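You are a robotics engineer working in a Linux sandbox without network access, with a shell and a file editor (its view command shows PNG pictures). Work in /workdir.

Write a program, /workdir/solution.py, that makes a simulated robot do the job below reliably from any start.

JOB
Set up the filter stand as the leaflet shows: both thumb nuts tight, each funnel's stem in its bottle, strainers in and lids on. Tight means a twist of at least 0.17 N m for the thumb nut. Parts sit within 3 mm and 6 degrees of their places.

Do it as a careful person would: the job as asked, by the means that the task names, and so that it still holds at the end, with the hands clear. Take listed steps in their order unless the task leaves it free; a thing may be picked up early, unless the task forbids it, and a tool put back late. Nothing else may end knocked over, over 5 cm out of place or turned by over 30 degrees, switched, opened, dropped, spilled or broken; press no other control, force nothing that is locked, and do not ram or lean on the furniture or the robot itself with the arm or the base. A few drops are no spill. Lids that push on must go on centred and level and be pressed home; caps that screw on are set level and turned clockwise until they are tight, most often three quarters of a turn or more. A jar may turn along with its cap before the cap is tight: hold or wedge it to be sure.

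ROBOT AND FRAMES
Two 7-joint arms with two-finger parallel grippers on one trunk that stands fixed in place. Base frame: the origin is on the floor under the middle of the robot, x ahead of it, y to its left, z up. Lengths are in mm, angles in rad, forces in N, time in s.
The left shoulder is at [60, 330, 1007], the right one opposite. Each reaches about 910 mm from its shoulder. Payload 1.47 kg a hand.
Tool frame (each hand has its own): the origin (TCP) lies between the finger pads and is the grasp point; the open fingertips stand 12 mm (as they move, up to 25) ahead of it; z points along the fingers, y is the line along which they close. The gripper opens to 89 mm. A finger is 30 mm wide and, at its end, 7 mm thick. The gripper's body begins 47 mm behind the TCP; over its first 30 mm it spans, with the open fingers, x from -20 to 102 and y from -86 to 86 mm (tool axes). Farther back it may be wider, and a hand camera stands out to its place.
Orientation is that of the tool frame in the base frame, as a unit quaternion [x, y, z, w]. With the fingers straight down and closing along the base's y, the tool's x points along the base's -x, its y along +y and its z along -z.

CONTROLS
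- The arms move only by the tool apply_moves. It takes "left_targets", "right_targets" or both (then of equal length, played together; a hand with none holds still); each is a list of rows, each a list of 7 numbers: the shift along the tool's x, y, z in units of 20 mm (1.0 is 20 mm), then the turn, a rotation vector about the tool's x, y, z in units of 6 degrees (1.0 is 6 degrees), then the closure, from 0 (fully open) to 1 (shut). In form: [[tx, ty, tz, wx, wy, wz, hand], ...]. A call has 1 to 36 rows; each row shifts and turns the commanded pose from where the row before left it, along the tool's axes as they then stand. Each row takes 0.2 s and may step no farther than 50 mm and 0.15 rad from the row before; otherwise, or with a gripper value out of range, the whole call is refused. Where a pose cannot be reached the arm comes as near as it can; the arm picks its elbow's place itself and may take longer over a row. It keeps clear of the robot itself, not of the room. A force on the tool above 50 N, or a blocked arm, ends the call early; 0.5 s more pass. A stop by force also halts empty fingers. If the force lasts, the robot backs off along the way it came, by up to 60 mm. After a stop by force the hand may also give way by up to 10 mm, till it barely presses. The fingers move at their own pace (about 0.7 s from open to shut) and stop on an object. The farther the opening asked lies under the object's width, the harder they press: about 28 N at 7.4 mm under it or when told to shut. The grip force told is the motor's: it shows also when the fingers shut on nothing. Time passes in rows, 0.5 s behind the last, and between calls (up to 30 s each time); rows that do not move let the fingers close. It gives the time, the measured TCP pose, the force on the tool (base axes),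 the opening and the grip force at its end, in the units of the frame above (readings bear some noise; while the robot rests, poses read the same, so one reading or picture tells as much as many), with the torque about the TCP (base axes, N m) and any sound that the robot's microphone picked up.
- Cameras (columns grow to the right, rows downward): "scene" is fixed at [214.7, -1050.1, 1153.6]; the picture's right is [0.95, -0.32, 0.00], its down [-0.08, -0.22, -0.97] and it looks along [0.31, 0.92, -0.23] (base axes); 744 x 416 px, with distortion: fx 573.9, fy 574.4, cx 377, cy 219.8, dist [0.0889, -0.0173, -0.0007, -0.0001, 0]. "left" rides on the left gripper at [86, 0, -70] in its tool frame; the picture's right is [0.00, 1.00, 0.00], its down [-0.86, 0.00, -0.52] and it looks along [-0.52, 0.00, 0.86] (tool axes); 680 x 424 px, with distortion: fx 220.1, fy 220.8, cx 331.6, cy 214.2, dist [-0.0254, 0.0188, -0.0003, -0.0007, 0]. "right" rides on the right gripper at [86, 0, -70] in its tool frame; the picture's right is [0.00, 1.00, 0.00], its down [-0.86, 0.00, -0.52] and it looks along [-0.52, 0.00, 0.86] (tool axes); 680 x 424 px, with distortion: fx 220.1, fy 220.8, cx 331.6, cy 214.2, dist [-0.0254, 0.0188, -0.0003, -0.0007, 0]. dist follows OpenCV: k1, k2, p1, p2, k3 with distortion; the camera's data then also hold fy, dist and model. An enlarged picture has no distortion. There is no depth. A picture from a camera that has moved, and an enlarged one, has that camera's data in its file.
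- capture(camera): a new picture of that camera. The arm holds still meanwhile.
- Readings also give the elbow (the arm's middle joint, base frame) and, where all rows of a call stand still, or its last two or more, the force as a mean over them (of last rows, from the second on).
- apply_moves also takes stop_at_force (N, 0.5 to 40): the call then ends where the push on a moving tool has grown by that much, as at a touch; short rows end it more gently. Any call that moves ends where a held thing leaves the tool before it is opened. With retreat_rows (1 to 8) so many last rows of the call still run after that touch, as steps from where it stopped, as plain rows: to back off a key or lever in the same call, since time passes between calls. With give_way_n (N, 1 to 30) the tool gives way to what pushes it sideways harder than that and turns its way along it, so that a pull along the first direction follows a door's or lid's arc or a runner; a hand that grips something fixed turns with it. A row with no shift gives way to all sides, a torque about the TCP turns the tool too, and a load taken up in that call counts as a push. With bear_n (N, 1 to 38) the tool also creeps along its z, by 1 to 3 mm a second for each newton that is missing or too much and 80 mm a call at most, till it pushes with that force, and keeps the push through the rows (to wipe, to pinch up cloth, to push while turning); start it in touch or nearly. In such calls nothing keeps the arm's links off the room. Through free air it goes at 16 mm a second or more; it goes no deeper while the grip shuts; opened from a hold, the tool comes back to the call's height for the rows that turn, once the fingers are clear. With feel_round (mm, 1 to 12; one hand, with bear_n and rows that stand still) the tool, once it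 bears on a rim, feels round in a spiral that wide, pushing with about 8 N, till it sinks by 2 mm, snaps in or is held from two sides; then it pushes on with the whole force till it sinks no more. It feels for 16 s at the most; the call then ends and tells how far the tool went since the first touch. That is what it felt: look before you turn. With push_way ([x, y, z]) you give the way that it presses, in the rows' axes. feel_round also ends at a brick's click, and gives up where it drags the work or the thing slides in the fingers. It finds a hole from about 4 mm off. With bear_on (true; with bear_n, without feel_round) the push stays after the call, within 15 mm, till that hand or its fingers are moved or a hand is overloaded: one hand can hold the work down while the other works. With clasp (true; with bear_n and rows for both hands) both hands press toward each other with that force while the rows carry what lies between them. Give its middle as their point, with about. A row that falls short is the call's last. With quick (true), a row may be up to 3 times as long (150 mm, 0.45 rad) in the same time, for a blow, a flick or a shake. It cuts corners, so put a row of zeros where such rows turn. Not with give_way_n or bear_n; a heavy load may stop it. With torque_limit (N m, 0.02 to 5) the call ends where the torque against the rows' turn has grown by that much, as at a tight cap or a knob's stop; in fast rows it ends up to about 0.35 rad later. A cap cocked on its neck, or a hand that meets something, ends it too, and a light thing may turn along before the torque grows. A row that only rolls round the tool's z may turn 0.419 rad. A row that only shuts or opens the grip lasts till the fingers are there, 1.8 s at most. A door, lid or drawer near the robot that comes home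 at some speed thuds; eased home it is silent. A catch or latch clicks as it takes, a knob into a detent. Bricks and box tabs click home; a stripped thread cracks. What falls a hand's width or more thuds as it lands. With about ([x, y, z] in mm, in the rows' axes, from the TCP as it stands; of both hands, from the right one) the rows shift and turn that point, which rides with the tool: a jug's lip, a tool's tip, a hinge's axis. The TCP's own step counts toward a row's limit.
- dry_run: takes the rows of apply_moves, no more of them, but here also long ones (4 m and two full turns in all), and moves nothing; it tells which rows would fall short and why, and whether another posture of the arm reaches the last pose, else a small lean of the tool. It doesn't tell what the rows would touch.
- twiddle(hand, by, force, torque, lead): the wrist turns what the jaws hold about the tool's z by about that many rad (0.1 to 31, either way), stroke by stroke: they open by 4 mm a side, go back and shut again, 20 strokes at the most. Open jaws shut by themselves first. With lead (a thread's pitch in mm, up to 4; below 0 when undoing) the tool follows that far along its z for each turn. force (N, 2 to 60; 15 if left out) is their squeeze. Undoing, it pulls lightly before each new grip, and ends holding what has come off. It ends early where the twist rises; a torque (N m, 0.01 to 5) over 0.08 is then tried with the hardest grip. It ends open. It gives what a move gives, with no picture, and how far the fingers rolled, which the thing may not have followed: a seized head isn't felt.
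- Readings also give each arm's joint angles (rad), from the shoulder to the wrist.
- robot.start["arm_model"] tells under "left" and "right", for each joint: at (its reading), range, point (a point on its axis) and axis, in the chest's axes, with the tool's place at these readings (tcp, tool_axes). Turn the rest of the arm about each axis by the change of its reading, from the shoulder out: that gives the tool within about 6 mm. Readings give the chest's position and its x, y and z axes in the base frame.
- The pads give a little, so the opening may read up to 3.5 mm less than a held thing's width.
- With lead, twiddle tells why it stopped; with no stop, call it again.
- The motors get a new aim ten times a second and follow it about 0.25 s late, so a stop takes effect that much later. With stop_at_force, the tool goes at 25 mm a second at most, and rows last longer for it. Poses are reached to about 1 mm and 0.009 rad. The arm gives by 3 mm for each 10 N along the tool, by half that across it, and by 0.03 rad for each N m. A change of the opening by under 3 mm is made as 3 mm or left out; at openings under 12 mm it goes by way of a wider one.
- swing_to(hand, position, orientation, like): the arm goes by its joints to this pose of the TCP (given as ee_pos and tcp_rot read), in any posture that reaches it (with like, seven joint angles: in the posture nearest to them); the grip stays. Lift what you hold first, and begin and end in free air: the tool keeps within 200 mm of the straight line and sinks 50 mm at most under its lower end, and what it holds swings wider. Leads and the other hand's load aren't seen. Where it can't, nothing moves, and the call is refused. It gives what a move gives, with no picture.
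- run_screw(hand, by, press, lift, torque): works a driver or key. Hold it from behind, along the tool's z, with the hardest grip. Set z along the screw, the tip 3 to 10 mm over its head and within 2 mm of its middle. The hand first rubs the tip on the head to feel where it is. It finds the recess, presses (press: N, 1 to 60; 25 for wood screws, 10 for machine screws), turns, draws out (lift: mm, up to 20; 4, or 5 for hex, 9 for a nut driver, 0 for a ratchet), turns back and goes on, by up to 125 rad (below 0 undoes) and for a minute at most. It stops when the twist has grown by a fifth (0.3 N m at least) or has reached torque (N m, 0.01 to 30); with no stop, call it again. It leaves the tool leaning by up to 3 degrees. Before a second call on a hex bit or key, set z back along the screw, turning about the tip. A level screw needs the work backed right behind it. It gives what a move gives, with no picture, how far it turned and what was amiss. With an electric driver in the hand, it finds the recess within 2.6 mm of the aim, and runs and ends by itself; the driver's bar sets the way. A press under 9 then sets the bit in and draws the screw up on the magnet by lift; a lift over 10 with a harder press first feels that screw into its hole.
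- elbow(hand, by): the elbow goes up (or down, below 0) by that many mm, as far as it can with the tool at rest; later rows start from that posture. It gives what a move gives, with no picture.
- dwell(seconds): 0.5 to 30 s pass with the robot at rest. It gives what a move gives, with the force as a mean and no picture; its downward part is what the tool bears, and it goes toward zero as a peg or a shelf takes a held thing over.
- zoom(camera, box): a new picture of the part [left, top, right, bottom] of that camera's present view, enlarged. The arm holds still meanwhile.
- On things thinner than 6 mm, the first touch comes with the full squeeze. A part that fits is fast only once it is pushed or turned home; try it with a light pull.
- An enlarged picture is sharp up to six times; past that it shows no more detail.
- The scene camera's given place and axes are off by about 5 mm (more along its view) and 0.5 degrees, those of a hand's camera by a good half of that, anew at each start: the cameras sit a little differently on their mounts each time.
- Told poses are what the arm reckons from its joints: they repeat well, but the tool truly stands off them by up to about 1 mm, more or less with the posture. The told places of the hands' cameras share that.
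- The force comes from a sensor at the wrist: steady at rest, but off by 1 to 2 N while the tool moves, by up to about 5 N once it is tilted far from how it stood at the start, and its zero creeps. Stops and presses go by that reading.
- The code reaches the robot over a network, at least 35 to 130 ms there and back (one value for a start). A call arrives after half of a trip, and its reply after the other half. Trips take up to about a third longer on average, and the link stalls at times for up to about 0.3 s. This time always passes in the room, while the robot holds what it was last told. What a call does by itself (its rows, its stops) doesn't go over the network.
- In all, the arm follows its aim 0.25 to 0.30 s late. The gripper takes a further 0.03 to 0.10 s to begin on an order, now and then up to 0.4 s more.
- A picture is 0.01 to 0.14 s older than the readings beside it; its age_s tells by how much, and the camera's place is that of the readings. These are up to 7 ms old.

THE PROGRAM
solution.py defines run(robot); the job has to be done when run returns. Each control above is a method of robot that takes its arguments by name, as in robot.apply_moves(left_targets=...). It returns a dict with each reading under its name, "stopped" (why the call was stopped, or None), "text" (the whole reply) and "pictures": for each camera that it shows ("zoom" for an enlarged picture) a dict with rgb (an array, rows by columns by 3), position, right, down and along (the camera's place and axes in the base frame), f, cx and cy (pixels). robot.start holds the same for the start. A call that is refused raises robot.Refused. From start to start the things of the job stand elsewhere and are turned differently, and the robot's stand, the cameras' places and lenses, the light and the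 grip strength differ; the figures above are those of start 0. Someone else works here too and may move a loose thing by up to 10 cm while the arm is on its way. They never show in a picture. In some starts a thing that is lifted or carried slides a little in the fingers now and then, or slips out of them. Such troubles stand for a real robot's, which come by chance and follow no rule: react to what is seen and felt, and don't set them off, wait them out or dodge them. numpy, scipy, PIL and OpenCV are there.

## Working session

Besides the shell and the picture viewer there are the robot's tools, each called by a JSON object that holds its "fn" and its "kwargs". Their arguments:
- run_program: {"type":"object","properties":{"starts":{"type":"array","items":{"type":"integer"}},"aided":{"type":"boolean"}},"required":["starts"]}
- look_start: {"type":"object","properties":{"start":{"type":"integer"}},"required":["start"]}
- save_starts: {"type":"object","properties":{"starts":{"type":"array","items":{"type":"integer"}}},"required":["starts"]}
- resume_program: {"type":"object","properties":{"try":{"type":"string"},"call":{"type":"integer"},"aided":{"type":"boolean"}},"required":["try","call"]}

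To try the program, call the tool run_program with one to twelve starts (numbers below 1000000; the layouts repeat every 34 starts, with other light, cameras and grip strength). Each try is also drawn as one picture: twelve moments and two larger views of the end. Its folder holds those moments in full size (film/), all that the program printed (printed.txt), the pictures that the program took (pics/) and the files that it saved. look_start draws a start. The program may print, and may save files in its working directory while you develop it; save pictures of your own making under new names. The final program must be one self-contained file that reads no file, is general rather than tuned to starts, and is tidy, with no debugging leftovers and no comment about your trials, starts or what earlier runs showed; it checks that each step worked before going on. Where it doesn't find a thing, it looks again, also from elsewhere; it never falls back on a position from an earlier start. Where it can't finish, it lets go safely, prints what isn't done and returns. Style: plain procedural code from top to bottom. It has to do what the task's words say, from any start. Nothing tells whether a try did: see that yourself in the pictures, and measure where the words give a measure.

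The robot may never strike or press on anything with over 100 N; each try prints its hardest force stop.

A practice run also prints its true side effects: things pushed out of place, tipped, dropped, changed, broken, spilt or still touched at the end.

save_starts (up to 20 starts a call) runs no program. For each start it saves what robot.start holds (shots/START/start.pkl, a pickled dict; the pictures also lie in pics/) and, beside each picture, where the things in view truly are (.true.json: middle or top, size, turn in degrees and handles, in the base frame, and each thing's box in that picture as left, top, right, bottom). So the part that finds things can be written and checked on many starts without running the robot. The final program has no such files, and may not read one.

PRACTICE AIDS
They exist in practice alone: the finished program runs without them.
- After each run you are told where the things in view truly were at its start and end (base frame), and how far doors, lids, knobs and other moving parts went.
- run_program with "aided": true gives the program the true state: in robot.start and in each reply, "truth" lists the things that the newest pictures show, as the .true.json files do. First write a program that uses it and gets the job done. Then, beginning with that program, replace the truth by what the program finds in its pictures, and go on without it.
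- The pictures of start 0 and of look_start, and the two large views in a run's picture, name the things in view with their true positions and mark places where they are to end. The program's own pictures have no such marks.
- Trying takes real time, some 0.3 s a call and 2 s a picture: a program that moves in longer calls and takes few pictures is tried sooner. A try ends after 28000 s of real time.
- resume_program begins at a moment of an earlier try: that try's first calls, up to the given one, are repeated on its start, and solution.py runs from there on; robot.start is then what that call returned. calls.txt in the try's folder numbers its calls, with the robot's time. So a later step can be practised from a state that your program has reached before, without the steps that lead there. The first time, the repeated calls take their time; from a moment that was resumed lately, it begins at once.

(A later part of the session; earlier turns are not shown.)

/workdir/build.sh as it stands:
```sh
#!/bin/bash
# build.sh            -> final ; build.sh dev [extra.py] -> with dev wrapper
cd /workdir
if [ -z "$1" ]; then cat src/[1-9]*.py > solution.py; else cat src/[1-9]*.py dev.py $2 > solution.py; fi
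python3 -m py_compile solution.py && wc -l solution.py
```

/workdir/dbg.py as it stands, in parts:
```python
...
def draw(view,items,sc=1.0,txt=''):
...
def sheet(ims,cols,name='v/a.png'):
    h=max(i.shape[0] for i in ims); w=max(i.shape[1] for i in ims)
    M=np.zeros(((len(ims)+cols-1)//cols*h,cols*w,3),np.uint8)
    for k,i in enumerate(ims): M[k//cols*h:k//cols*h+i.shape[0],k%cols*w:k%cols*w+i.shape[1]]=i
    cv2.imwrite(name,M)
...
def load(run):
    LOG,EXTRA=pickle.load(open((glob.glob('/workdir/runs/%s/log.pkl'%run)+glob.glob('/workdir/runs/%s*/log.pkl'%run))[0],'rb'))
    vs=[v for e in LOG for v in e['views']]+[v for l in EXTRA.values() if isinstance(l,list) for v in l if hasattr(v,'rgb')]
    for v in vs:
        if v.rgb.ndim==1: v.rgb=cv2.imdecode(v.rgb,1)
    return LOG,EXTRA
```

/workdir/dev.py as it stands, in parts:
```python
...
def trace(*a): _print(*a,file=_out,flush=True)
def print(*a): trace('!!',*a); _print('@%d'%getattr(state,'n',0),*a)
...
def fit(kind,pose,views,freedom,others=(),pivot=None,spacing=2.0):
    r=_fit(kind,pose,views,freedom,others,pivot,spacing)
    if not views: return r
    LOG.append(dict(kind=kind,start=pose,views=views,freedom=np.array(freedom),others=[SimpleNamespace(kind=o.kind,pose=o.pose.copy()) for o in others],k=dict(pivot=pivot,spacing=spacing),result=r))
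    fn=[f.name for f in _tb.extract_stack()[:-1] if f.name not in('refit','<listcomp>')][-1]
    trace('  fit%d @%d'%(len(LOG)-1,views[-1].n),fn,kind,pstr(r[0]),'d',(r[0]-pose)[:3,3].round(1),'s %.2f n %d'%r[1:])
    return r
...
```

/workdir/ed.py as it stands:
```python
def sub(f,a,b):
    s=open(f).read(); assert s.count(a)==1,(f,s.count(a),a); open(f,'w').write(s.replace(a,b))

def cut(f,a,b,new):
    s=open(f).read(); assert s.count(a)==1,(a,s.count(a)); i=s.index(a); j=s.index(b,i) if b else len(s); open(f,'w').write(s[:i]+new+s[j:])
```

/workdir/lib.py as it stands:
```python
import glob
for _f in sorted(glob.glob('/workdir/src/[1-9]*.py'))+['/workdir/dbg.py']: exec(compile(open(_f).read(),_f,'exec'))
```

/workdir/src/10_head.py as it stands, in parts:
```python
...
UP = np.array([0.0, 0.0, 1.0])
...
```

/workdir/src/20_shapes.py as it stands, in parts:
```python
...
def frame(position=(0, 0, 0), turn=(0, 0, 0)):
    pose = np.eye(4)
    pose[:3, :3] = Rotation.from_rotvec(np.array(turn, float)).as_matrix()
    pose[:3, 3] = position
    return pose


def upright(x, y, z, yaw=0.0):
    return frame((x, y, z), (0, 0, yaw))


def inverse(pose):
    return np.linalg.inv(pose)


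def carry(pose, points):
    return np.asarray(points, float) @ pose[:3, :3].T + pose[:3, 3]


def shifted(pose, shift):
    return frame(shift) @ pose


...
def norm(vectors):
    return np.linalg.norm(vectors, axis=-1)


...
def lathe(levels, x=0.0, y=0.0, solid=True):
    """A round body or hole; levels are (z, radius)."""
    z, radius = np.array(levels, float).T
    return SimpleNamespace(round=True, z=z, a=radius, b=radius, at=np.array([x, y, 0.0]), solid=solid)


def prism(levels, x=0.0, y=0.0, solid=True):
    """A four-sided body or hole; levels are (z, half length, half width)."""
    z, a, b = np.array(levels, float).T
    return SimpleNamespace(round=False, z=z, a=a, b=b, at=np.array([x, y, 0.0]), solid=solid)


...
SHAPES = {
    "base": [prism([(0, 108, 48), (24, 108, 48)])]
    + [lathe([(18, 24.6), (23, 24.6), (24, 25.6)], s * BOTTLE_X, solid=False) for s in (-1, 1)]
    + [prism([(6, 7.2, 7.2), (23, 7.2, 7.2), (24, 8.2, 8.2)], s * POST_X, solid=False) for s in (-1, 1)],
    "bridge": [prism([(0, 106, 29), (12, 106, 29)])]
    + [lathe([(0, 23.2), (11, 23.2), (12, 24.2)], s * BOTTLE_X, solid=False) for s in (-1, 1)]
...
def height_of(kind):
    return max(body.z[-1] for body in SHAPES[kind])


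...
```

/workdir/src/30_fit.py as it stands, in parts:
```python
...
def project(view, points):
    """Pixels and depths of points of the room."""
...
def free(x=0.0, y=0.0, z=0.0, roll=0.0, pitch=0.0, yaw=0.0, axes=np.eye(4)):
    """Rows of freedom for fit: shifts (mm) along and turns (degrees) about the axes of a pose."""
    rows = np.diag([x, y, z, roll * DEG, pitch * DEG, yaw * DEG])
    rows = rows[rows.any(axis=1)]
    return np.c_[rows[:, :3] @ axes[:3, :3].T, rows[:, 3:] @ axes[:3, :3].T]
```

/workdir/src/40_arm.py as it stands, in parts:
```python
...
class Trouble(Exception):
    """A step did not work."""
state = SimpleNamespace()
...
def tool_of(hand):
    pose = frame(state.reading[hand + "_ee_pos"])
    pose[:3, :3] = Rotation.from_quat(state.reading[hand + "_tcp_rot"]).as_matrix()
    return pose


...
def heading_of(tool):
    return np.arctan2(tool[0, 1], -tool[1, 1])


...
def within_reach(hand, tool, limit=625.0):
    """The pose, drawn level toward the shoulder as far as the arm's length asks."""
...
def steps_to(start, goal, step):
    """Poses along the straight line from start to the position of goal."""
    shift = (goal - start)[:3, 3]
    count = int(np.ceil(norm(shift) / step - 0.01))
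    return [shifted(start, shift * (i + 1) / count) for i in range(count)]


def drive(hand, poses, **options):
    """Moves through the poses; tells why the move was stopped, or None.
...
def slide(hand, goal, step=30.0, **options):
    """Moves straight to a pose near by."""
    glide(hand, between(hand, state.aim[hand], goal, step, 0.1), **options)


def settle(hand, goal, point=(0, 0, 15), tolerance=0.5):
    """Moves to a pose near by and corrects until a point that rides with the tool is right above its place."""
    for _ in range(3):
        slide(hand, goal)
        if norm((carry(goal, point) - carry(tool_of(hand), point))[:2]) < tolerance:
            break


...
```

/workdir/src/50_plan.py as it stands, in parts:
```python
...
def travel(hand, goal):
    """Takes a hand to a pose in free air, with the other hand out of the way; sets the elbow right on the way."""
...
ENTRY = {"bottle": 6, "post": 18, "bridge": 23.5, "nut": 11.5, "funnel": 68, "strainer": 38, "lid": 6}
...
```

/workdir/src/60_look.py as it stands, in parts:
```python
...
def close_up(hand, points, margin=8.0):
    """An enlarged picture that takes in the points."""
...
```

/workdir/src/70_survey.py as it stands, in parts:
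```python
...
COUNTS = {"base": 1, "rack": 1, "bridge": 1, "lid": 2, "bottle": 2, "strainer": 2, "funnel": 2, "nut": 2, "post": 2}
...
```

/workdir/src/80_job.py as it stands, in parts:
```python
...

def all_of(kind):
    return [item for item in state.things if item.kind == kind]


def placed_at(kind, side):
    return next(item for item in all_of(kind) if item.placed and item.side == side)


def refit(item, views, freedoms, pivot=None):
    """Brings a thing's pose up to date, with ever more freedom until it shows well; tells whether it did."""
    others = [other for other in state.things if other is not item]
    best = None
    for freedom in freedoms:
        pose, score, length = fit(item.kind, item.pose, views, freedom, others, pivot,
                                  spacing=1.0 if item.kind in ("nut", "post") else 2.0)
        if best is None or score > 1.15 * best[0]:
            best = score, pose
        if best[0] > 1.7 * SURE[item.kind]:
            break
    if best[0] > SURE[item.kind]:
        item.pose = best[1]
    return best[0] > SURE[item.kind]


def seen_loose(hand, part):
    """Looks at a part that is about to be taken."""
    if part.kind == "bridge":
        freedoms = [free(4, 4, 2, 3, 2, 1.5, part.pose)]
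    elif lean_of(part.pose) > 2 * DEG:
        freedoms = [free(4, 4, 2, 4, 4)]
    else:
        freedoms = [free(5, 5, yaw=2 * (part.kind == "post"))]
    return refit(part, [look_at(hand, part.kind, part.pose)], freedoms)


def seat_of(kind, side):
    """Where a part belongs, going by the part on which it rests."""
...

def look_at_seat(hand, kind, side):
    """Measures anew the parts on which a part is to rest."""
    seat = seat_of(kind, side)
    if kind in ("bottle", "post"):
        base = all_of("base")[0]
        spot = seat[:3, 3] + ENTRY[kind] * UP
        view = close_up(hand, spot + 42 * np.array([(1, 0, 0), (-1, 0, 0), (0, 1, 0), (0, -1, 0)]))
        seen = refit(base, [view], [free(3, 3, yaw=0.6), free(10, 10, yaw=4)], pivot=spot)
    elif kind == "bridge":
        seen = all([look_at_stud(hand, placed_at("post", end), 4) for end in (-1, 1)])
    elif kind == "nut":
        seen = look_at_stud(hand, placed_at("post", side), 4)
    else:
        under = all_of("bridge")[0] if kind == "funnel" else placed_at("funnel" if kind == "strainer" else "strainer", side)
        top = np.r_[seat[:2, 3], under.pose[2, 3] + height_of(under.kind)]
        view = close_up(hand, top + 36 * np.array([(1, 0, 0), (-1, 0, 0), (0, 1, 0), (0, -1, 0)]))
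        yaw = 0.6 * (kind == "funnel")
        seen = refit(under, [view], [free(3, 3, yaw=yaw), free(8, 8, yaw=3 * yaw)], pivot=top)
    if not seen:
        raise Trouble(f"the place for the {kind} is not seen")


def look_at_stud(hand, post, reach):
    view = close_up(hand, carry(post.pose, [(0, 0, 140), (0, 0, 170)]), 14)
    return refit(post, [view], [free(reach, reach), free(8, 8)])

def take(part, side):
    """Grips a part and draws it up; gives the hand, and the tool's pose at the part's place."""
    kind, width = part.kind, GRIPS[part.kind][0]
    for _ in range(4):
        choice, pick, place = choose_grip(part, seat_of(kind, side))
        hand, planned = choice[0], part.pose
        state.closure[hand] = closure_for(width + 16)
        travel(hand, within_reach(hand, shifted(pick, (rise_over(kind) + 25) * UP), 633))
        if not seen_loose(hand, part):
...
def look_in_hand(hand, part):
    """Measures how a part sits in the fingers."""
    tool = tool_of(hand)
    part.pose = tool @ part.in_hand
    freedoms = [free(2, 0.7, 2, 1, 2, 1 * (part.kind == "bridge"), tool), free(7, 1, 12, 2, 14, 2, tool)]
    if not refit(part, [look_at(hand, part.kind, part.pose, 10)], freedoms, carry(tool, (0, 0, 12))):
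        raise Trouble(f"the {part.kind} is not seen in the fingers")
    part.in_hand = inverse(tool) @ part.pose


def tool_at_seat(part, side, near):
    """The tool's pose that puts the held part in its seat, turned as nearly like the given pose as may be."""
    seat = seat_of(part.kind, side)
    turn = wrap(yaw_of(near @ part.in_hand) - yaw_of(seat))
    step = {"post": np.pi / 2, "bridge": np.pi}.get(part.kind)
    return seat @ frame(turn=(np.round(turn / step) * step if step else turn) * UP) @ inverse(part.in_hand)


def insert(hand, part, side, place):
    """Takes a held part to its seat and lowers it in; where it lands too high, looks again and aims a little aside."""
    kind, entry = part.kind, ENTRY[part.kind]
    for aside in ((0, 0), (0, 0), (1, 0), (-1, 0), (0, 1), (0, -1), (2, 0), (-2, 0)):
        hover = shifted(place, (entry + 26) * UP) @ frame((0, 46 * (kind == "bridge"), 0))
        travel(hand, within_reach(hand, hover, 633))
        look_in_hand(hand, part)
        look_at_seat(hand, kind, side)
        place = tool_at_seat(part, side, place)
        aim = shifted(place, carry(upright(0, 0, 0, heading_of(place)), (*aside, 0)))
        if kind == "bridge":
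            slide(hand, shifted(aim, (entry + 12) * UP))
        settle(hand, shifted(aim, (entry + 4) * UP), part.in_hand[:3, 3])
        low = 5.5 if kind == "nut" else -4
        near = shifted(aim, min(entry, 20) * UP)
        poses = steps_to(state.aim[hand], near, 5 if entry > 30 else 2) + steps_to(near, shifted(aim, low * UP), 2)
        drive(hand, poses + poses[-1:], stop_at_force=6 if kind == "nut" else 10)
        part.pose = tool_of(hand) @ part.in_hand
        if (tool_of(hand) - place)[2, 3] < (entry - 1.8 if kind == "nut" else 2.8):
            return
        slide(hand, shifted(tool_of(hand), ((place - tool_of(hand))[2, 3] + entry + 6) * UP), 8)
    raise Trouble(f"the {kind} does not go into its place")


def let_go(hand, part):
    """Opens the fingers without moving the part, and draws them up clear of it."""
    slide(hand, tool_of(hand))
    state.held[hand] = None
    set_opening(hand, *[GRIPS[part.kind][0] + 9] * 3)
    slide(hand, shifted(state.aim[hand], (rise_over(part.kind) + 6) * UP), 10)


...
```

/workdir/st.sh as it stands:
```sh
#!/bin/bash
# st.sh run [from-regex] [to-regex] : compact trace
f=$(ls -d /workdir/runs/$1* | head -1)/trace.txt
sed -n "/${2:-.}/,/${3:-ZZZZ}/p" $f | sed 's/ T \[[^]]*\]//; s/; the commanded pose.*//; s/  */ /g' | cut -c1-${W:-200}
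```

View /workdir/v/a.png

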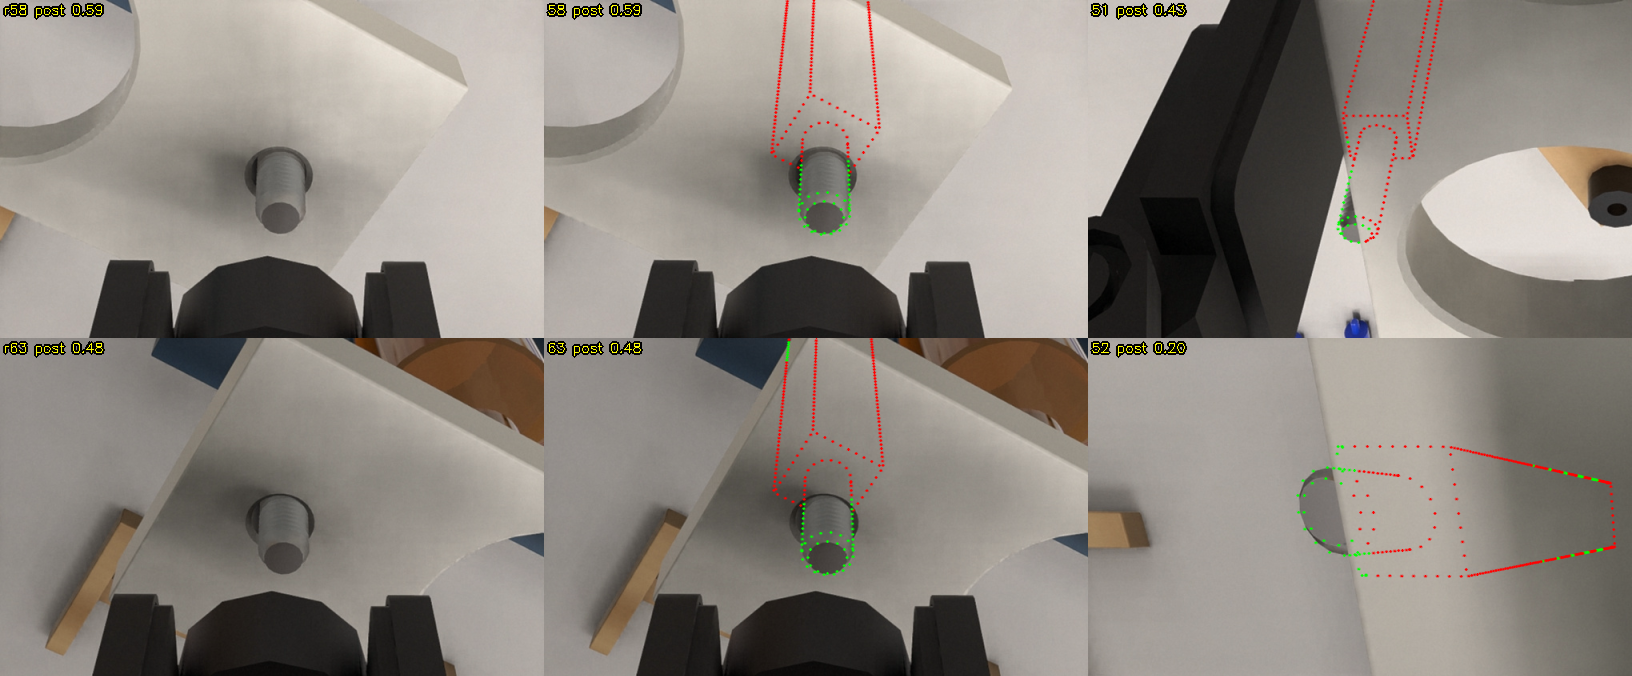

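```bash
cd /workdir && grep -v '^   #' runs/012_start39/trace.txt | sed -n '/=====/,$p' | sed 's/  */ /g; s/\[ *\([-0-9.]* *[-0-9.]* *[-0-9.]*\) *\] r/r/' | cut -c1-110; grep -c swivel runs/012_start39/trace.txt; grep -o 'Ey [0-9]*' runs/012_start*/trace.txt | sort -k2 -n | tail -4
```

```text
===== bottle -1 @43
 grip right tilt 0 along 0 head 15 27 0.2s
 fit27 @45 seen_loose bottle r[0. 0. 0.] d [-0.3 -0.9 0. ] s 0.56 n 528
 fit28 @48 seen_loose bottle r[0. 0. 0.] d [-0.8 -0.4 0. ] s 0.53 n 524
 fit29 @54 look_in_hand bottle r[ 0.81 0.16 11.43] d [-0.5 -1.1 -0.1] s 0.55 n 500
 inhand [-0.47 1.33 0.04] [ 0.71 -0.6 0. ]
 fit30 @55 look_at_seat base r[ 0. 0. 101.61] d [-0.2 -0.6 0. ] s 0.61 n 656
 depth [0.18 0.63 0.27]
 fit31 @63 sits_well bottle r[ 0. 0. 11.42] d [0.9 0.1 0. ] s 0.69 n 466
===== bottle 1 @63
 grip left tilt 0 along 0 head -90 -48 0.2s
 fit32 @72 seen_loose bottle r[0. 0. 0.] d [-0.7 -0.1 0. ] s 0.62 n 530
 fit33 @75 seen_loose bottle r[0. 0. 0.] d [-0.9 1.2 0. ] s 0.47 n 520
 fit34 @80 look_in_hand bottle r[ 0.8 0.06 41.56] d [-1. -1.2 0.3] s 0.56 n 496
 inhand [ 0.82 1.65 -0.29] [ 0.07 -0.68 0. ]
 fit35 @81 look_at_seat base r[ 0. 0. 101.34] d [-1.1 -0.4 0. ] s 0.70 n 300
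 depth [ 0.67 -0.3 0.11]
 fit36 @88 sits_well bottle r[ 0. 0. 41.56] d [0.5 0.2 0. ] s 0.62 n 472
===== post -1 @88
 grip right tilt 0 along 0 head 98 11 0.1s
 fit37 @95 seen_loose post r[ 0. 0. -81.51] d [-0. -2.5 0. ] s 0.67 n 412
 fit38 @98 seen_loose post r[ 0. 0. -82.44] d [ 0.5 -1. 0. ] s 0.65 n 399
 fit39 @103 look_in_hand post r[ 0.49 0.23 -168.73] d [ 2.4 -0.4 -0.5] s 0.61 n 394
 inhand [0.79 1.36 0.53] [0.24 0.72 0. ]
 fit40 @104 look_at_seat base r[ 0. 0. 101.61] d [1.3 0.6 0. ] s 0.71 n 518
 depth [ 0.89 -0.01 -0.53]
 fit41 @113 sits_well post r[ -0. -0. -168.39] d [-1.5 -0.6 0. ] s 0.66 n 419
===== post 1 @113
 grip right tilt 0 along 0 head 8 102 0.0s
 fit42 @115 seen_loose post r[ 0. 0. -81.3] d [-1. -0.9 0. ] s 0.66 n 411
 fit43 @118 seen_loose post r[ 0. 0. -81.08] d [-1.1 -0.6 0. ] s 0.62 n 399
 fit44 @123 look_in_hand post r[ 0.67 0.35 11.53] d [-0.1 -0.3 0. ] s 0.65 n 398
 inhand [-1.83 0.87 -0.01] [ 0.47 0.75 -0. ]
 fit45 @124 look_at_seat base r[ 0. 0. 101.66] d [ 0.3 -0.1 0. ] s 0.69 n 640
 depth [ 0.21 -0.15 -0.06]
 fit46 @133 sits_well post r[ 0. 0. 11.53] d [-0. 0.2 0. ] s 0.60 n 415
===== bridge -1 @133
 grip left tilt 0 along 0 head -81 -79 0.1s
 fit47 @140 seen_loose bridge r[ 0.36 -0.06 -81.41] d [-0.4 -0.7 -0.2] s 0.57 n 1440
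 fit48 @143 seen_loose bridge r[ 0.41 0.03 -81.36] d [-0.3 0.1 0.3] s 0.54 n 1354
 fit49 @147 look_in_hand bridge r[ 0.49 -0.3 -78.56] d [-0.9 -0.2 -0.3] s 0.54 n 1280
 inhand [0.01 0.96 0.31] [ 0.2 -0.06 0.04]
 fit50 @148 look_at_stud post r[ -0. -0. -168.39] d [-1.3 -0.2 0. ] s 0.30 n 124
 fit51 @148 look_at_stud post r[ -0. -0. -168.39] d [-1.3 -0.2 0. ] s 0.30 n 131
 fit52 @149 look_at_stud post r[ 0. 0. 11.53] d [-0.8 1.6 0. ] s 0.49 n 65
 depth [ 0.39 -0.41 0.57]
 fit53 @157 sits_well bridge r[ 0. 0. -79.08] d [0. 0.9 0. ] s 0.44 n 1392
===== nut -1 @157
 grip right tilt 0 along 0 head 8 12 0.3s
 fit54 @164 seen_loose nut r[ 0. 0. 98.14] d [-0.6 -1.4 0. ] s 0.66 n 168
 fit55 @167 seen_loose nut r[ 0. 0. 98.14] d [-0.7 -0.4 0. ] s 0.65 n 166
 fit56 @173 look_in_hand nut r[ -0.05 0.06 101.47] d [ 1.5 -1. 0.9] s 0.72 n 166
 inhand [ 1.28 1.3 -0.91] [0.28 0.01 0. ]
 fit57 @174 look_at_stud post r[ -0. -0. -168.39] d [1.8 0.2 0. ] s 0.58 n 73
 depth [0.86 0.45 8.51]
== screw @176
 fit58 @184 sits_well nut r[ 0. 0. 101.47] d [-1.1 0.2 0. ] s 0.68 n 166
===== nut 1 @184
 grip right tilt 0 along 0 head 8 42 0.4s
 fit59 @186 seen_loose nut r[ 0. 0. 98.14] d [-0.7 -1.9 0. ] s 0.66 n 168
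 fit60 @189 seen_loose nut r[ 0. 0. 98.14] d [-0.5 -0.1 0. ] s 0.67 n 166
 fit61 @195 look_in_hand nut r[ -0.54 -0.3 131.68] d [ 1.2 -1.3 0.8] s 0.67 n 166
 inhand [ 0.02 1.68 -0.79] [-0.21 0.1 -0. ]
 fit62 @196 look_at_stud post r[ 0. 0. 11.53] d [ 0.8 -1.6 0. ] s 0.56 n 82
 depth [0.34 0.37 8.78]
== screw @198
 fit63 @206 sits_well nut r[ 0. 0. 131.57] d [ 0.2 -0.4 0. ] s 0.66 n 166
===== funnel -1 @206
 grip left tilt 16 along 0 head 0 -78 0.3s
 fit64 @213 seen_loose funnel r[0. 0. 0.] d [-0.3 -0.8 0. ] s 0.43 n 740
 fit65 @216 seen_loose funnel r[0. 0. 0.] d [ 0. -0.2 0. ] s 0.42 n 728
 fit66 @220 look_in_hand funnel r[ 0.79 -1.14 -78.5 ] d [ 0.9 -1.3 0.8] s 0.37 n 694
 inhand [ 1.41 0.66 -0.44] [ 0.9 0.13 -0.01]
 fit67 @221 look_at_seat bridge r[ 0. 0. -78.65] d [ 0.6 -0.4 0. ] s 0.68 n 382
 depth [-0.06 -1.25 1.14]
 fit68 @230 sits_well funnel r[ 0. 0. -78.02] d [-0.7 0.9 0. ] s 0.37 n 734
===== funnel 1 @230
 grip left tilt 0 along 0 head 0 -78 0.2s
 fit69 @234 seen_loose funnel r[0. 0. 0.] d [-0.4 -0.8 0. ] s 0.44 n 716
 fit70 @237 seen_loose funnel r[0. 0. 0.] d [ 0.2 -0.1 0. ] s 0.40 n 726
 fit71 @244 look_in_hand funnel r[ 0.99 -0.21 -78.38] d [ 0.8 -1.2 0.3] s 0.38 n 702
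 inhand [ 1.15 0.85 -0.27] [ 1.03 0.12 -0.01]
 fit72 @245 look_at_seat bridge r[ 0. 0. -78.57] d [-0.8 -0.2 0. ] s 0.69 n 530
 depth [-0.68 -1.42 0.89]
 fit73 @254 sits_well funnel r[ 0. 0. -78.38] d [-1.1 0.7 0. ] s 0.35 n 684
===== strainer -1 @254
 grip left tilt 8 along 0 head -45 -33 0.5s
 fit74 @256 seen_loose strainer r[0. 0. 0.] d [-0.9 -0. 0. ] s 0.41 n 768
 fit75 @259 seen_loose strainer r[0. 0. 0.] d [-0. 0.2 0. ] s 0.36 n 766
 fit76 @263 look_in_hand strainer r[ 1.52 0.73 11.34] d [-1.4 -0.5 0.9] s 0.38 n 754
 inhand [ 0.29 1.75 -0.79] [ 0.65 -1.23 -0.01]
 fit77 @264 look_at_seat funnel r[ 0. 0. -78.02] d [-0.2 -0.6 0. ] s 0.33 n 558
 depth [ 1.29 -1.26 -0.21]
 fit78 @273 sits_well strainer r[ 0. 0. 11.84] d [ 0.9 -0.3 0. ] s 0.41 n 774
===== strainer 1 @273
 grip left tilt 16 along 0 head 0 -33 0.5s
 fit79 @275 seen_loose strainer r[0. 0. 0.] d [-0.4 -1.1 0. ] s 0.41 n 794
 fit80 @278 seen_loose strainer r[0. 0. 0.] d [-0.1 -0.2 0. ] s 0.40 n 782
 fit81 @285 look_in_hand strainer r[ -0.41 -0.51 -33.61] d [-3. 0.3 -2.2] s 0.39 n 746
 inhand [-3.78 1.19 1.21] [-0.23 0.7 0. ]
 fit82 @286 look_at_seat funnel r[ 0. 0. -78.38] d [ 0.8 -0.9 0. ] s 0.31 n 590
 depth [ 0.45 0.29 -0.71]
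 fit83 @293 sits_well strainer r[ 0. 0. -33.59] d [ 0. -0.2 0. ] s 0.41 n 788
===== lid -1 @293
 grip left tilt 8 along 0 head 45 -33 0.5s
 fit84 @297 seen_loose lid r[0. 0. 0.] d [ 0.8 -1.2 0. ] s 0.65 n 326
 fit85 @300 seen_loose lid r[0. 0. 0.] d [0.4 0. 0. ] s 0.57 n 270
 fit86 @307 look_in_hand lid r[ -0.27 -0.38 -78.52] d [ 0.1 -1.6 -5.5] s 0.58 n 276
 inhand [0.2 1.08 5.61] [-0.53 0.03 0. ]
 fit87 @308 look_at_seat strainer r[ 0. 0. 11.84] d [-0.8 0.4 0. ] s 0.35 n 300
 depth [ 0.81 0.33 -1.73]
 fit88 @315 sits_well lid r[ 0. 0. -78.5] d [ 0.8 -0.7 0. ] s 0.47 n 318
===== lid 1 @315
 grip left tilt 0 along 0 head -60 -33 0.5s
 fit89 @317 seen_loose lid r[0. 0. 0.] d [-0.6 -0.6 0. ] s 0.63 n 342
 fit90 @320 seen_loose lid r[0. 0. 0.] d [-0.2 0.1 0. ] s 0.49 n 240
 fit91 @324 look_in_hand lid r[ 0.18 0.48 26.4 ] d [-1.2 -1.1 -0.3] s 0.56 n 264
 inhand [-0.25 1.36 0.3 ] [-0.49 -0.23 -0. ]
 fit92 @325 look_at_seat strainer r[ 0. 0. -33.59] d [-0.2 -0. 0. ] s 0.43 n 398
 depth [ 0.79 -0.65 -1.41]
 fit93 @332 sits_well lid r[ 0. 0. 26.9] d [ 0.3 -0.1 0. ] s 0.45 n 328
!! The filter stand is set up.
31
runs/012_start1/trace.txt:Ey 338
runs/012_start39/trace.txt:Ey 338
runs/012_start39/trace.txt:Ey 339
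runs/012_start39/trace.txt:Ey 342
```

```bash
cd /workdir && python3 - <<'E'
from ed import *
cut('src/80_job.py','def refit','def seen_loose','''def refit(item, views, freedoms, pivot=None):
    """Brings a thing's pose up to date, with more freedom where that fits clearly better; tells whether it shows."""
    others = [other for other in state.things if other is not item]
    best = 0.0, item.pose
    for freedom in freedoms:
        pose, score, _ = fit(item.kind, item.pose, views, freedom, others, pivot,
                             spacing=1.0 if item.kind in ("nut", "post") else 2.0)
        if score > 1.15 * best[0]:
            best = score, pose
    if best[0] > 0.24:
        item.pose = best[1]
    return best[0] > 0.24


''')
cut('src/80_job.py','def look_at_seat','def take','''def look_at_seat(hand, kind, side):
    """Measures anew the part on which a part is to rest."""
    seat = seat_of(kind, side)
    if kind in ("bridge", "nut"):
        posts = all_of("post") if kind == "bridge" else [placed_at("post", side)]
        under = min(posts, key=lambda post: norm(carry(post.pose, (0, 0, 170)) - carry(tool_of(hand), (86, 0, 0))))
        view = close_up(hand, carry(under.pose, [(0, 0, 150), (0, 0, 170)]), 14)
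        freedoms, pivot = [free(4, 4), free(9, 9)], None
    else:
        below = {"bottle": "base", "post": "base", "funnel": "bridge", "strainer": "funnel", "lid": "strainer"}[kind]
        under = placed_at(below, side) if COUNTS[below] == 2 else all_of(below)[0]
        pivot = np.r_[seat[:2, 3], under.pose[2, 3] + height_of(below)]
        view = close_up(hand, pivot + 40 * np.array([(1, 0, 0), (-1, 0, 0), (0, 1, 0), (0, -1, 0)]))
        yaw = 0.6 * (COUNTS[below] == 1)
        freedoms = [free(3, 3, yaw=yaw), free(10, 10, yaw=6 * yaw)]
    before = under.pose
    if not refit(under, [view], freedoms, pivot):
        raise Trouble(f"the place for the {kind} is not seen")
    for item in state.things:
        if item is not under and (item.placed or item.kind == "base"):
            item.pose = under.pose @ inverse(before) @ item.pose


''')
sub('src/80_job.py','''    freedoms = [free(2, 0.7, 2, 1, 2, 1 * (part.kind == "bridge"), tool), free(7, 1, 12, 2, 14, 2, tool)]
''','''    freedoms = [free(2, 1.5, 2, 1, 2, 1 * (part.kind == "bridge"), tool), free(8, 2, 12, 2, 14, 2, tool)]
    if part.kind == "post":
        along = upright(0, 0, 0, heading_of(tool))
        freedoms = [free(0, 1.5, 3, 1, axes=along), free(6, 2, 12, 2, axes=along)]
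''')
cut('src/80_job.py','def insert','def let_go','''def insert(hand, part, side, place):
    """Takes a held part to its seat and lowers it in; where it lands too high, tries again, then ever farther aside."""
    kind, entry = part.kind, ENTRY[part.kind]
    for number, aside in enumerate(POST_ASIDES if kind == "post" else ASIDES):
        if number < 2 or number % 5 == 0:
            hover = shifted(place, (entry + 26) * UP) @ frame((0, 50 * (kind == "bridge"), 0))
            travel(hand, within_reach(hand, hover, 633))
            look_in_hand(hand, part)
            look_at_seat(hand, kind, side)
            place = tool_at_seat(part, side, place)
        aim = shifted(place, carry(upright(0, 0, 0, heading_of(place)), (*aside, 0)))
        if norm((aim - state.aim[hand])[:2, 3]) > 15:
            slide(hand, shifted(aim, (entry + 14) * UP))
        settle(hand, shifted(aim, (entry + 4) * UP), part.in_hand[:3, 3])
        low = 5.5 if kind == "nut" else -4
        near = shifted(aim, min(entry, 20) * UP)
        poses = steps_to(state.aim[hand], near, 5 if entry > 30 else 2) + steps_to(near, shifted(aim, low * UP), 2)
        drive(hand, poses + poses[-1:], stop_at_force=6 if kind == "nut" else 8)
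        part.pose = tool_of(hand) @ part.in_hand
        if (tool_of(hand) - place)[2, 3] < {"nut": entry - 1.8, "post": 6}.get(kind, 2.8):
            return
        slide(hand, shifted(tool_of(hand), ((place - tool_of(hand))[2, 3] + entry + 5) * UP), 8)
    raise Trouble(f"the {kind} does not go into its place")


''')
sub('src/80_job.py','def all_of(kind):','''# Where to aim, try by try, toward the camera's side and across. The camera can't tell how a post's foot swings its way.
ASIDES = ((0, 0), (0, 0), (1, 0), (-1, 0), (0, 1), (0, -1), (2, 0), (-2, 0), (0, 2), (0, -2))
POST_ASIDES = [(0, 0)] + [(sign * 1.3 * i, 0) for i in range(1, 8) for sign in (1, -1)]


def all_of(kind):''')
E
./build.sh dev
```

```text
1409 solution.py
```

{"fn": "run_program", "kwargs": {"starts": [1]}}

```text
start 1: the program ran to its end; ended at 535 s after 406 calls; force stops 0; side effects: none; picture: runs/013_start1/film.png
truly, at the start (base frame, mm): filter stand base middle [679.0, -57.0, 752.0], turned 168.0 degrees; funnel bridge middle [497.0, -161.0, 751.0], turned -91.0 degrees; square post middle [702.0, -169.0, 831.0], turned -91.0 degrees; catch bottle middle [488.0, -319.0, 786.0], turned -25.0 degrees; plastic funnel middle [605.0, 73.0, 781.0], turned 176.0 degrees; cone strainer middle [635.0, 427.0, 765.0], turned -166.0 degrees; strainer lid middle [546.0, 393.0, 754.0], turned 101.0 degrees; square post middle [701.0, -229.0, 831.0], turned -91.0 degrees; catch bottle middle [781.0, -276.0, 786.0], turned -78.0 degrees; plastic funnel middle [472.0, 248.0, 781.0], turned -26.0 degrees; cone strainer middle [736.0, 91.0, 765.0], turned -172.0 degrees; strainer lid middle [465.0, 139.0, 754.0], turned -90.0 degrees; thumb nut middle [655.0, -168.0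, 772.0], turned -91.0 degrees; thumb nut middle [654.0, -228.0, 772.0], turned -91.0 degrees; bridge rest middle [500.0, 0.0, 745.0], turned -90.0 degrees; funnel rack middle [660.0, 250.0, 779.0], turned -90.0 degrees
truly, at the end (base frame, mm): filter stand base middle [679.0, -57.0, 752.0], turned 168.0 degrees; funnel bridge middle [497.0, -161.0, 751.0], turned -91.0 degrees; square post middle [765.0, -75.0, 831.0], turned 168.0 degrees; catch bottle middle [643.0, -49.0, 804.0], turned -12.0 degrees; plastic funnel middle [605.0, 73.0, 781.0], turned 176.0 degrees; cone strainer middle [635.0, 427.0, 765.0], turned -166.0 degrees; strainer lid middle [546.0, 393.0, 754.0], turned 101.0 degrees; square post middle [544.0, 0.0, 764.0], turned -81.0 degrees; catch bottle middle [714.0, -64.0, 804.0], turned -74.0 degrees; plastic funnel middle [472.0, 248.0, 781.0], turned -26.0 degrees; cone strainer middle [736.0, 91.0, 765.0], turned -172.0 degrees; strainer lid middle [465.0, 139.0, 754.0], turned -90.0 degrees; thumb nut middle [655.0, -168.0, 772.0], turned -91.0 degrees; thumb nut middle [654.0, -228.0, 772.0], turned -91.0 degrees; tube connector middle [470.0, -463.0, 746.0], turned 180.0 degrees; tube connector middle [507.0, -441.0, 746.0], turned 180.0 degrees
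@167 The post does not sit well.
@208 The post does not sit well.
@239 The post does not sit well.
@309 The post does not sit well.
@397 With a post: the post does not go into its place.
@402 Stopped: a post could not be put in its place. Not done: post, bridge, nut, nut, funnel, funnel, strainer, strainer, lid, lid.
```

```bash
cd /workdir && W=150 ./st.sh 013 "===== post 1" "#178 " | sed 's/ Ey .* J \[[^]]*\]//' | grep -v 'settle\|travel'; grep 'sits_well post\|depth' runs/013*/trace.txt | cut -c1-130
```

```text
===== post 1 @134
 grip right tilt 0 along 0 head -1 -12 0.1s
 fit55 @136 seen_loose post [ 698.14 -228.29 746. ] r[ -0. -0. -91.41] d [-0.1 0.3 0. ] s 0.71 n 410
 #137 182s take r 2 [697.7, -227.7, 946.3] F [0.1, 0.0, -0.3] w 30.4 0.2 
 #138 185s take r 15 [697.9, -227.6, 879.1] F [0.0, 0.1, -0.1] w 30.4 0.1 
 fit56 @139 seen_loose post [ 697.97 -228.35 746. ] r[ -0. -0. -90.33] d [-0.2 -0.1 0. ] s 0.60 n 398
 #142 189s set_opening r 4 [698.4, -227.8, 879.1] F [0.0, -0.2, 0.0] w 14.1 24.2 
 #143 191s take r 5 [697.8, -227.8, 917.5] F [0.1, 0.1, -1.0] w 14.1 24.3 
 fit57 @145 look_in_hand post [589.23 -38.84 789.46] r[ 0.17 -0.4 -101.12] d [ 0. 0.1 -0.2] s 0.46 n 400
 fit58 @145 look_in_hand post [586.9 -38.2 788.06] r[ 0.25 -0.33 -101.12] d [-2.3 0.7 -1.6] s 0.55 n 401
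 inhand [-2.41 -0.33 1.63] [-0.03 -0. -0. ]
 fit59 @146 look_at_seat base [676.14 -57.29 740. ] r[ 0. 0. 168.34] d [ 0.5 -0.5 0. ] s 0.71 n 374
 fit60 @146 look_at_seat base [676.14 -57.29 740. ] r[ 0. 0. 168.34] d [ 0.5 -0.5 0. ] s 0.71 n 374
 #149 200s insert r 14 [592.9, -39.6, 897.0] F [0.1, -0.1, -0.1] w 14.1 24.6 ["stopped in row 8 (right hand): 
 #150 201s insert r 2 [592.6, -40.3, 903.6] F [0.0, 0.0, -1.0] w 14.1 24.4 
 fit61 @152 look_in_hand post [589.94 -41.7 790.13] r[ -0.44 -0.78 -101.69] d [-0.1 -0.5 -0.1] s 0.51 n 401
 fit62 @152 look_in_hand post [589.25 -41.51 789.67] r[ -0.42 -0.76 -101.69] d [-0.8 -0.4 -0.6] s 0.52 n 401
 inhand [-0. -0.22 0.14] [-0.36 0. -0. ]
 fit63 @153 look_at_seat base [675.81 -57.4 740. ] r[ 0. 0. 168.29] d [-0.3 -0.1 0. ] s 0.76 n 350
 fit64 @153 look_at_seat base [675.81 -57.4 740. ] r[ 0. 0. 168.29] d [-0.3 -0.1 0. ] s 0.76 n 350
 #157 207s insert r 14 [593.8, -40.7, 897.0] F [0.0, -0.3, 0.3] w 14.1 24.4 ["stopped in row 7 (right hand): t
 #158 208s insert r 2 [593.3, -41.2, 903.7] F [0.0, 0.0, -1.0] w 14.1 24.7 
 #162 215s insert r 14 [590.8, -40.0, 879.0] F [-1.1, -0.2, 2.7] w 14.1 24.3 
 depth [-1.27 0.75 -1.87]
 #163 216s let_go r 2 [590.7, -40.0, 879.1] F [-0.3, 0.0, 0.0] w 14.1 24.1 
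 #164 217s set_opening r 3 [590.7, -40.0, 879.1] F [0.0, 0.1, -0.3] w 23.1 0.2 
 #165 219s let_go r 8 [590.5, -40.0, 947.2] F [0.0, 0.0, -0.4] w 23.1 0.0 
 #166 220s sits_well r 2 [590.8, -40.4, 967.1] F [0.0, 0.1, -0.2] w 23.1 0.1 
 fit65 @167 sits_well post [590.04 -38.99 746. ] r[ -0. -0. -101.69] d [ 1.7 -0.2 0. ] s 0.45 n 415
 fit66 @167 sits_well post [588.33 -38.76 741.45] r[ 0.13 -0.41 -101.69] d [-0. 0. -4.6] s 0.60 n 417
!! The post does not sit well.
 grip left tilt 0 along 0 head -12 -12 0.1s
 #170 228s swivel l 0 [474.4, 202.5, 1060.4] F [0.1, -0.1, -0.1] w 29.7 0.2 
 #171 229s swivel l 0 [474.4, 202.6, 1060.5] F [-0.1, 0.2, 0.0] w 29.7 0.0 
 #173 233s swivel l 0 [565.4, 9.0, 981.9] F [-0.1, 0.1, -0.1] w 29.7 0.0 
 #174 234s swivel l 0 [564.5, 9.0, 980.9] F [-0.4, 0.3, -0.1] w 29.7 0.1 
 fit67 @176 seen_loose post [588.29 -38.46 741.45] r[ 0.13 -0.41 -101.51] d [-0. 0.3 0. ] s 0.62 n 413
 #177 237s take l 2 [588.2, -38.0, 942.6] F [0.1, 0.1, 0.1] w 29.7 0.0 
 #178 241s take l 15 [587.1, -37.8, 874.2] F [0.0, -0.1, -0.1] w 29.7 0.0 
 depth [ 0.57  0.54 -0.04]
 depth [0.48 0.22 0.06]
 depth [ 4.31 -0.79 -4.16]
  fit53 @134 sits_well post [762.05 -74.81 746.  ] r[  0.     0.   168.28] d [-4.1  0.6  0. ] s 0.61 n 389
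  fit54 @134 sits_well post [759.85 -74.27 744.2 ] r[  1.16  -0.12 168.28] d [-6.2  1.1 -1.8] s 0.78 n 374
 depth [-1.27  0.75 -1.87]
  fit65 @167 sits_well post [590.04 -38.99 746.  ] r[  -0.     -0.   -101.69] d [ 1.7 -0.2  0. ] s 0.45 n 415
  fit66 @167 sits_well post [588.33 -38.76 741.45] r[   0.13   -0.41 -101.69] d [-0.   0.  -4.6] s 0.60 n 417
 depth [-1.42  0.57 -2.42]
  fit77 @208 sits_well post [589.87 -38.74 746.  ] r[  -0.     -0.   -101.58] d [ 1.  -0.4  0. ] s 0.46 n 419
  fit78 @208 sits_well post [587.64 -38.32 741.89] r[   0.     -0.13 -101.58] d [-1.2  0.  -4.1] s 0.62 n 427
 depth [-1.59  0.57 -1.29]
  fit89 @239 sits_well post [589.71 -38.16 746.  ] r[  -0.     -0.   -101.64] d [ 0.9 -0.7  0. ] s 0.46 n 421
  fit90 @239 sits_well post [587.72 -37.82 741.99] r[   0.03   -0.18 -101.64] d [-1.1 -0.4 -4. ] s 0.62 n 422
 depth [ 7.34 -1.4   2.08]
  fit105 @309 sits_well post [589.81 -38.4  746.  ] r[  -0.     -0.   -101.83] d [-8.   1.2  0. ] s 0.48 n 415
  fit106 @309 sits_well post [587.61 -37.95 741.71] r[   0.11   -0.35 -101.83] d [-10.2   1.6  -4.3] s 0.62 n 420
```

```bash
cd /workdir && python3 - <<'E'
from lib import *
LOG,_=load('013'); ims=[]
for i,raw in ((65,1),(65,0),(66,0),(54,1),(53,0),(54,0)):
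    e=LOG[i]; v=e['views'][-1]
    im=draw(v,[] if raw else [(e['kind'],e['result'][0],e['others'])],3.0)
    uv=project(v,carry(e['result'][0],[(0,0,0),(0,0,170)]))[0]*3; c=int(uv[:,0].mean())
    ims.append(im[:,max(0,c-140):c+140])
sheet(ims,6)
E
```

```text
(no output)
```

View /workdir/v/a.png

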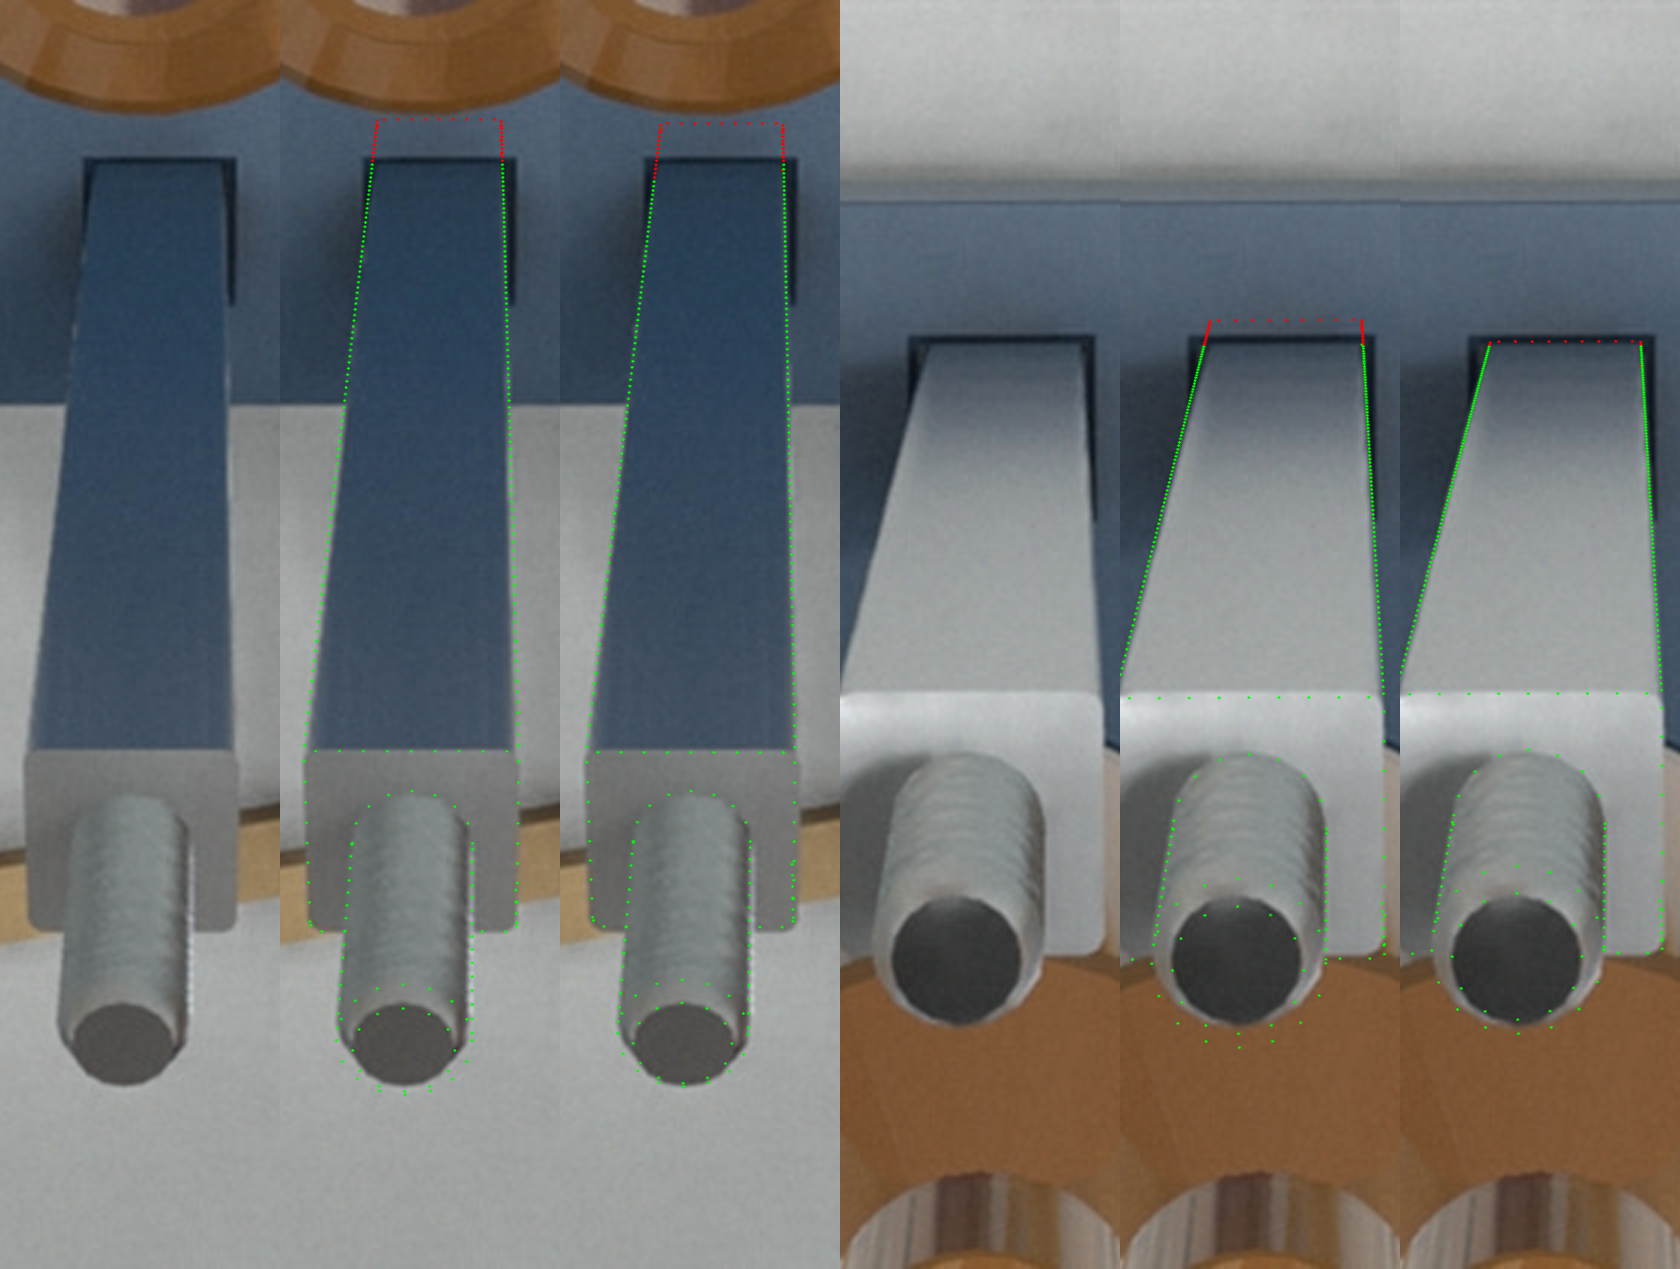

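```bash
cd /workdir && cat > t14.py <<'E'
from lib import *
import lib,re
E=[]
for run in ('009','012_start1','012_start39','013'):
    LOG,_=load(run); tr=open(glob.glob('runs/%s*/trace.txt'%run)[0]).read()
    idx=[int(i) for i in re.findall(r'fit(\d+) @\d+ (?:seen_loose|sits_well) post',tr)]
    es=[LOG[i] for i in idx if abs(LOG[i]['result'][0][2,3]-746)<.01 and LOG[i]['result'][1]>.4]
    E+=es[:6]
print(len(E))
for hw,r,rt,top in ((7,4,3,170),(6.9,3.85,2.9,170),(6.8,3.85,2.9,170),(6.7,3.85,2.9,170)):
    SHAPES['post']=[prism([(0,hw,hw),(146.5,hw,hw)]),lathe([(146.5,r),(top-1,r),(top,rt)])]
    R=[]
    for e in E:
        p0,s0,_=fit('post',e['result'][0],e['views'],free(2,2),e['others'],spacing=1)
        p,s,_=fit('post',e['result'][0],e['views'],free(5,5,8,2,2),e['others'],spacing=1); R.append((p[2,3]-746,s0,s))
    R=np.array(R); print(hw,r,rt,R[:,0].round(1),R.mean(0).round(2),R[:,0].std().round(2))
E
python3 t14.py
```

```text
23
7 4 3 [-1.2  0.3 -3.  -1.6 -0.2  0.2 -1.3 -1.7 -1.5 -1.1 -0.4 -1.3  0.7 -0.8 -1.   0.6 -0.2 -2.  -1.5 -1.9 -1.2 -0.1 -4.5] [-1.06  0.6   0.67] 1.16
6.9 3.85 2.9 [ 0.8  1.7 -0.2  0.7  0.5  2.4  1.5 -0.5  1.7  1.2  2.2  1.1  1.8  1.5  1.2  2.6  2.1  0.9 -0.5  1.3  1.2  0.3 -2. ] [1.03 0.62 0.67] 1.05
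6.8 3.85 2.9 [ 2.5  2.3 -0.5  2.2  1.4  4.   3.6  0.3  3.8  2.9  2.4  2.3  2.6  3.1  2.7  3.1  3.7  3.1  0.3  3.4  2.8  0.7 -0.9] [2.25 0.6  0.67] 1.34
6.7 3.85 2.9 [3.9 2.9 0.7 3.7 2.1 5.6 5.6 1.2 5.8 4.7 2.8 3.  3.1 4.5 4.3 3.5 5.3 5.  1.2 5.4 4.6 2.7 0.1] [3.55 0.54 0.65] 1.64
```

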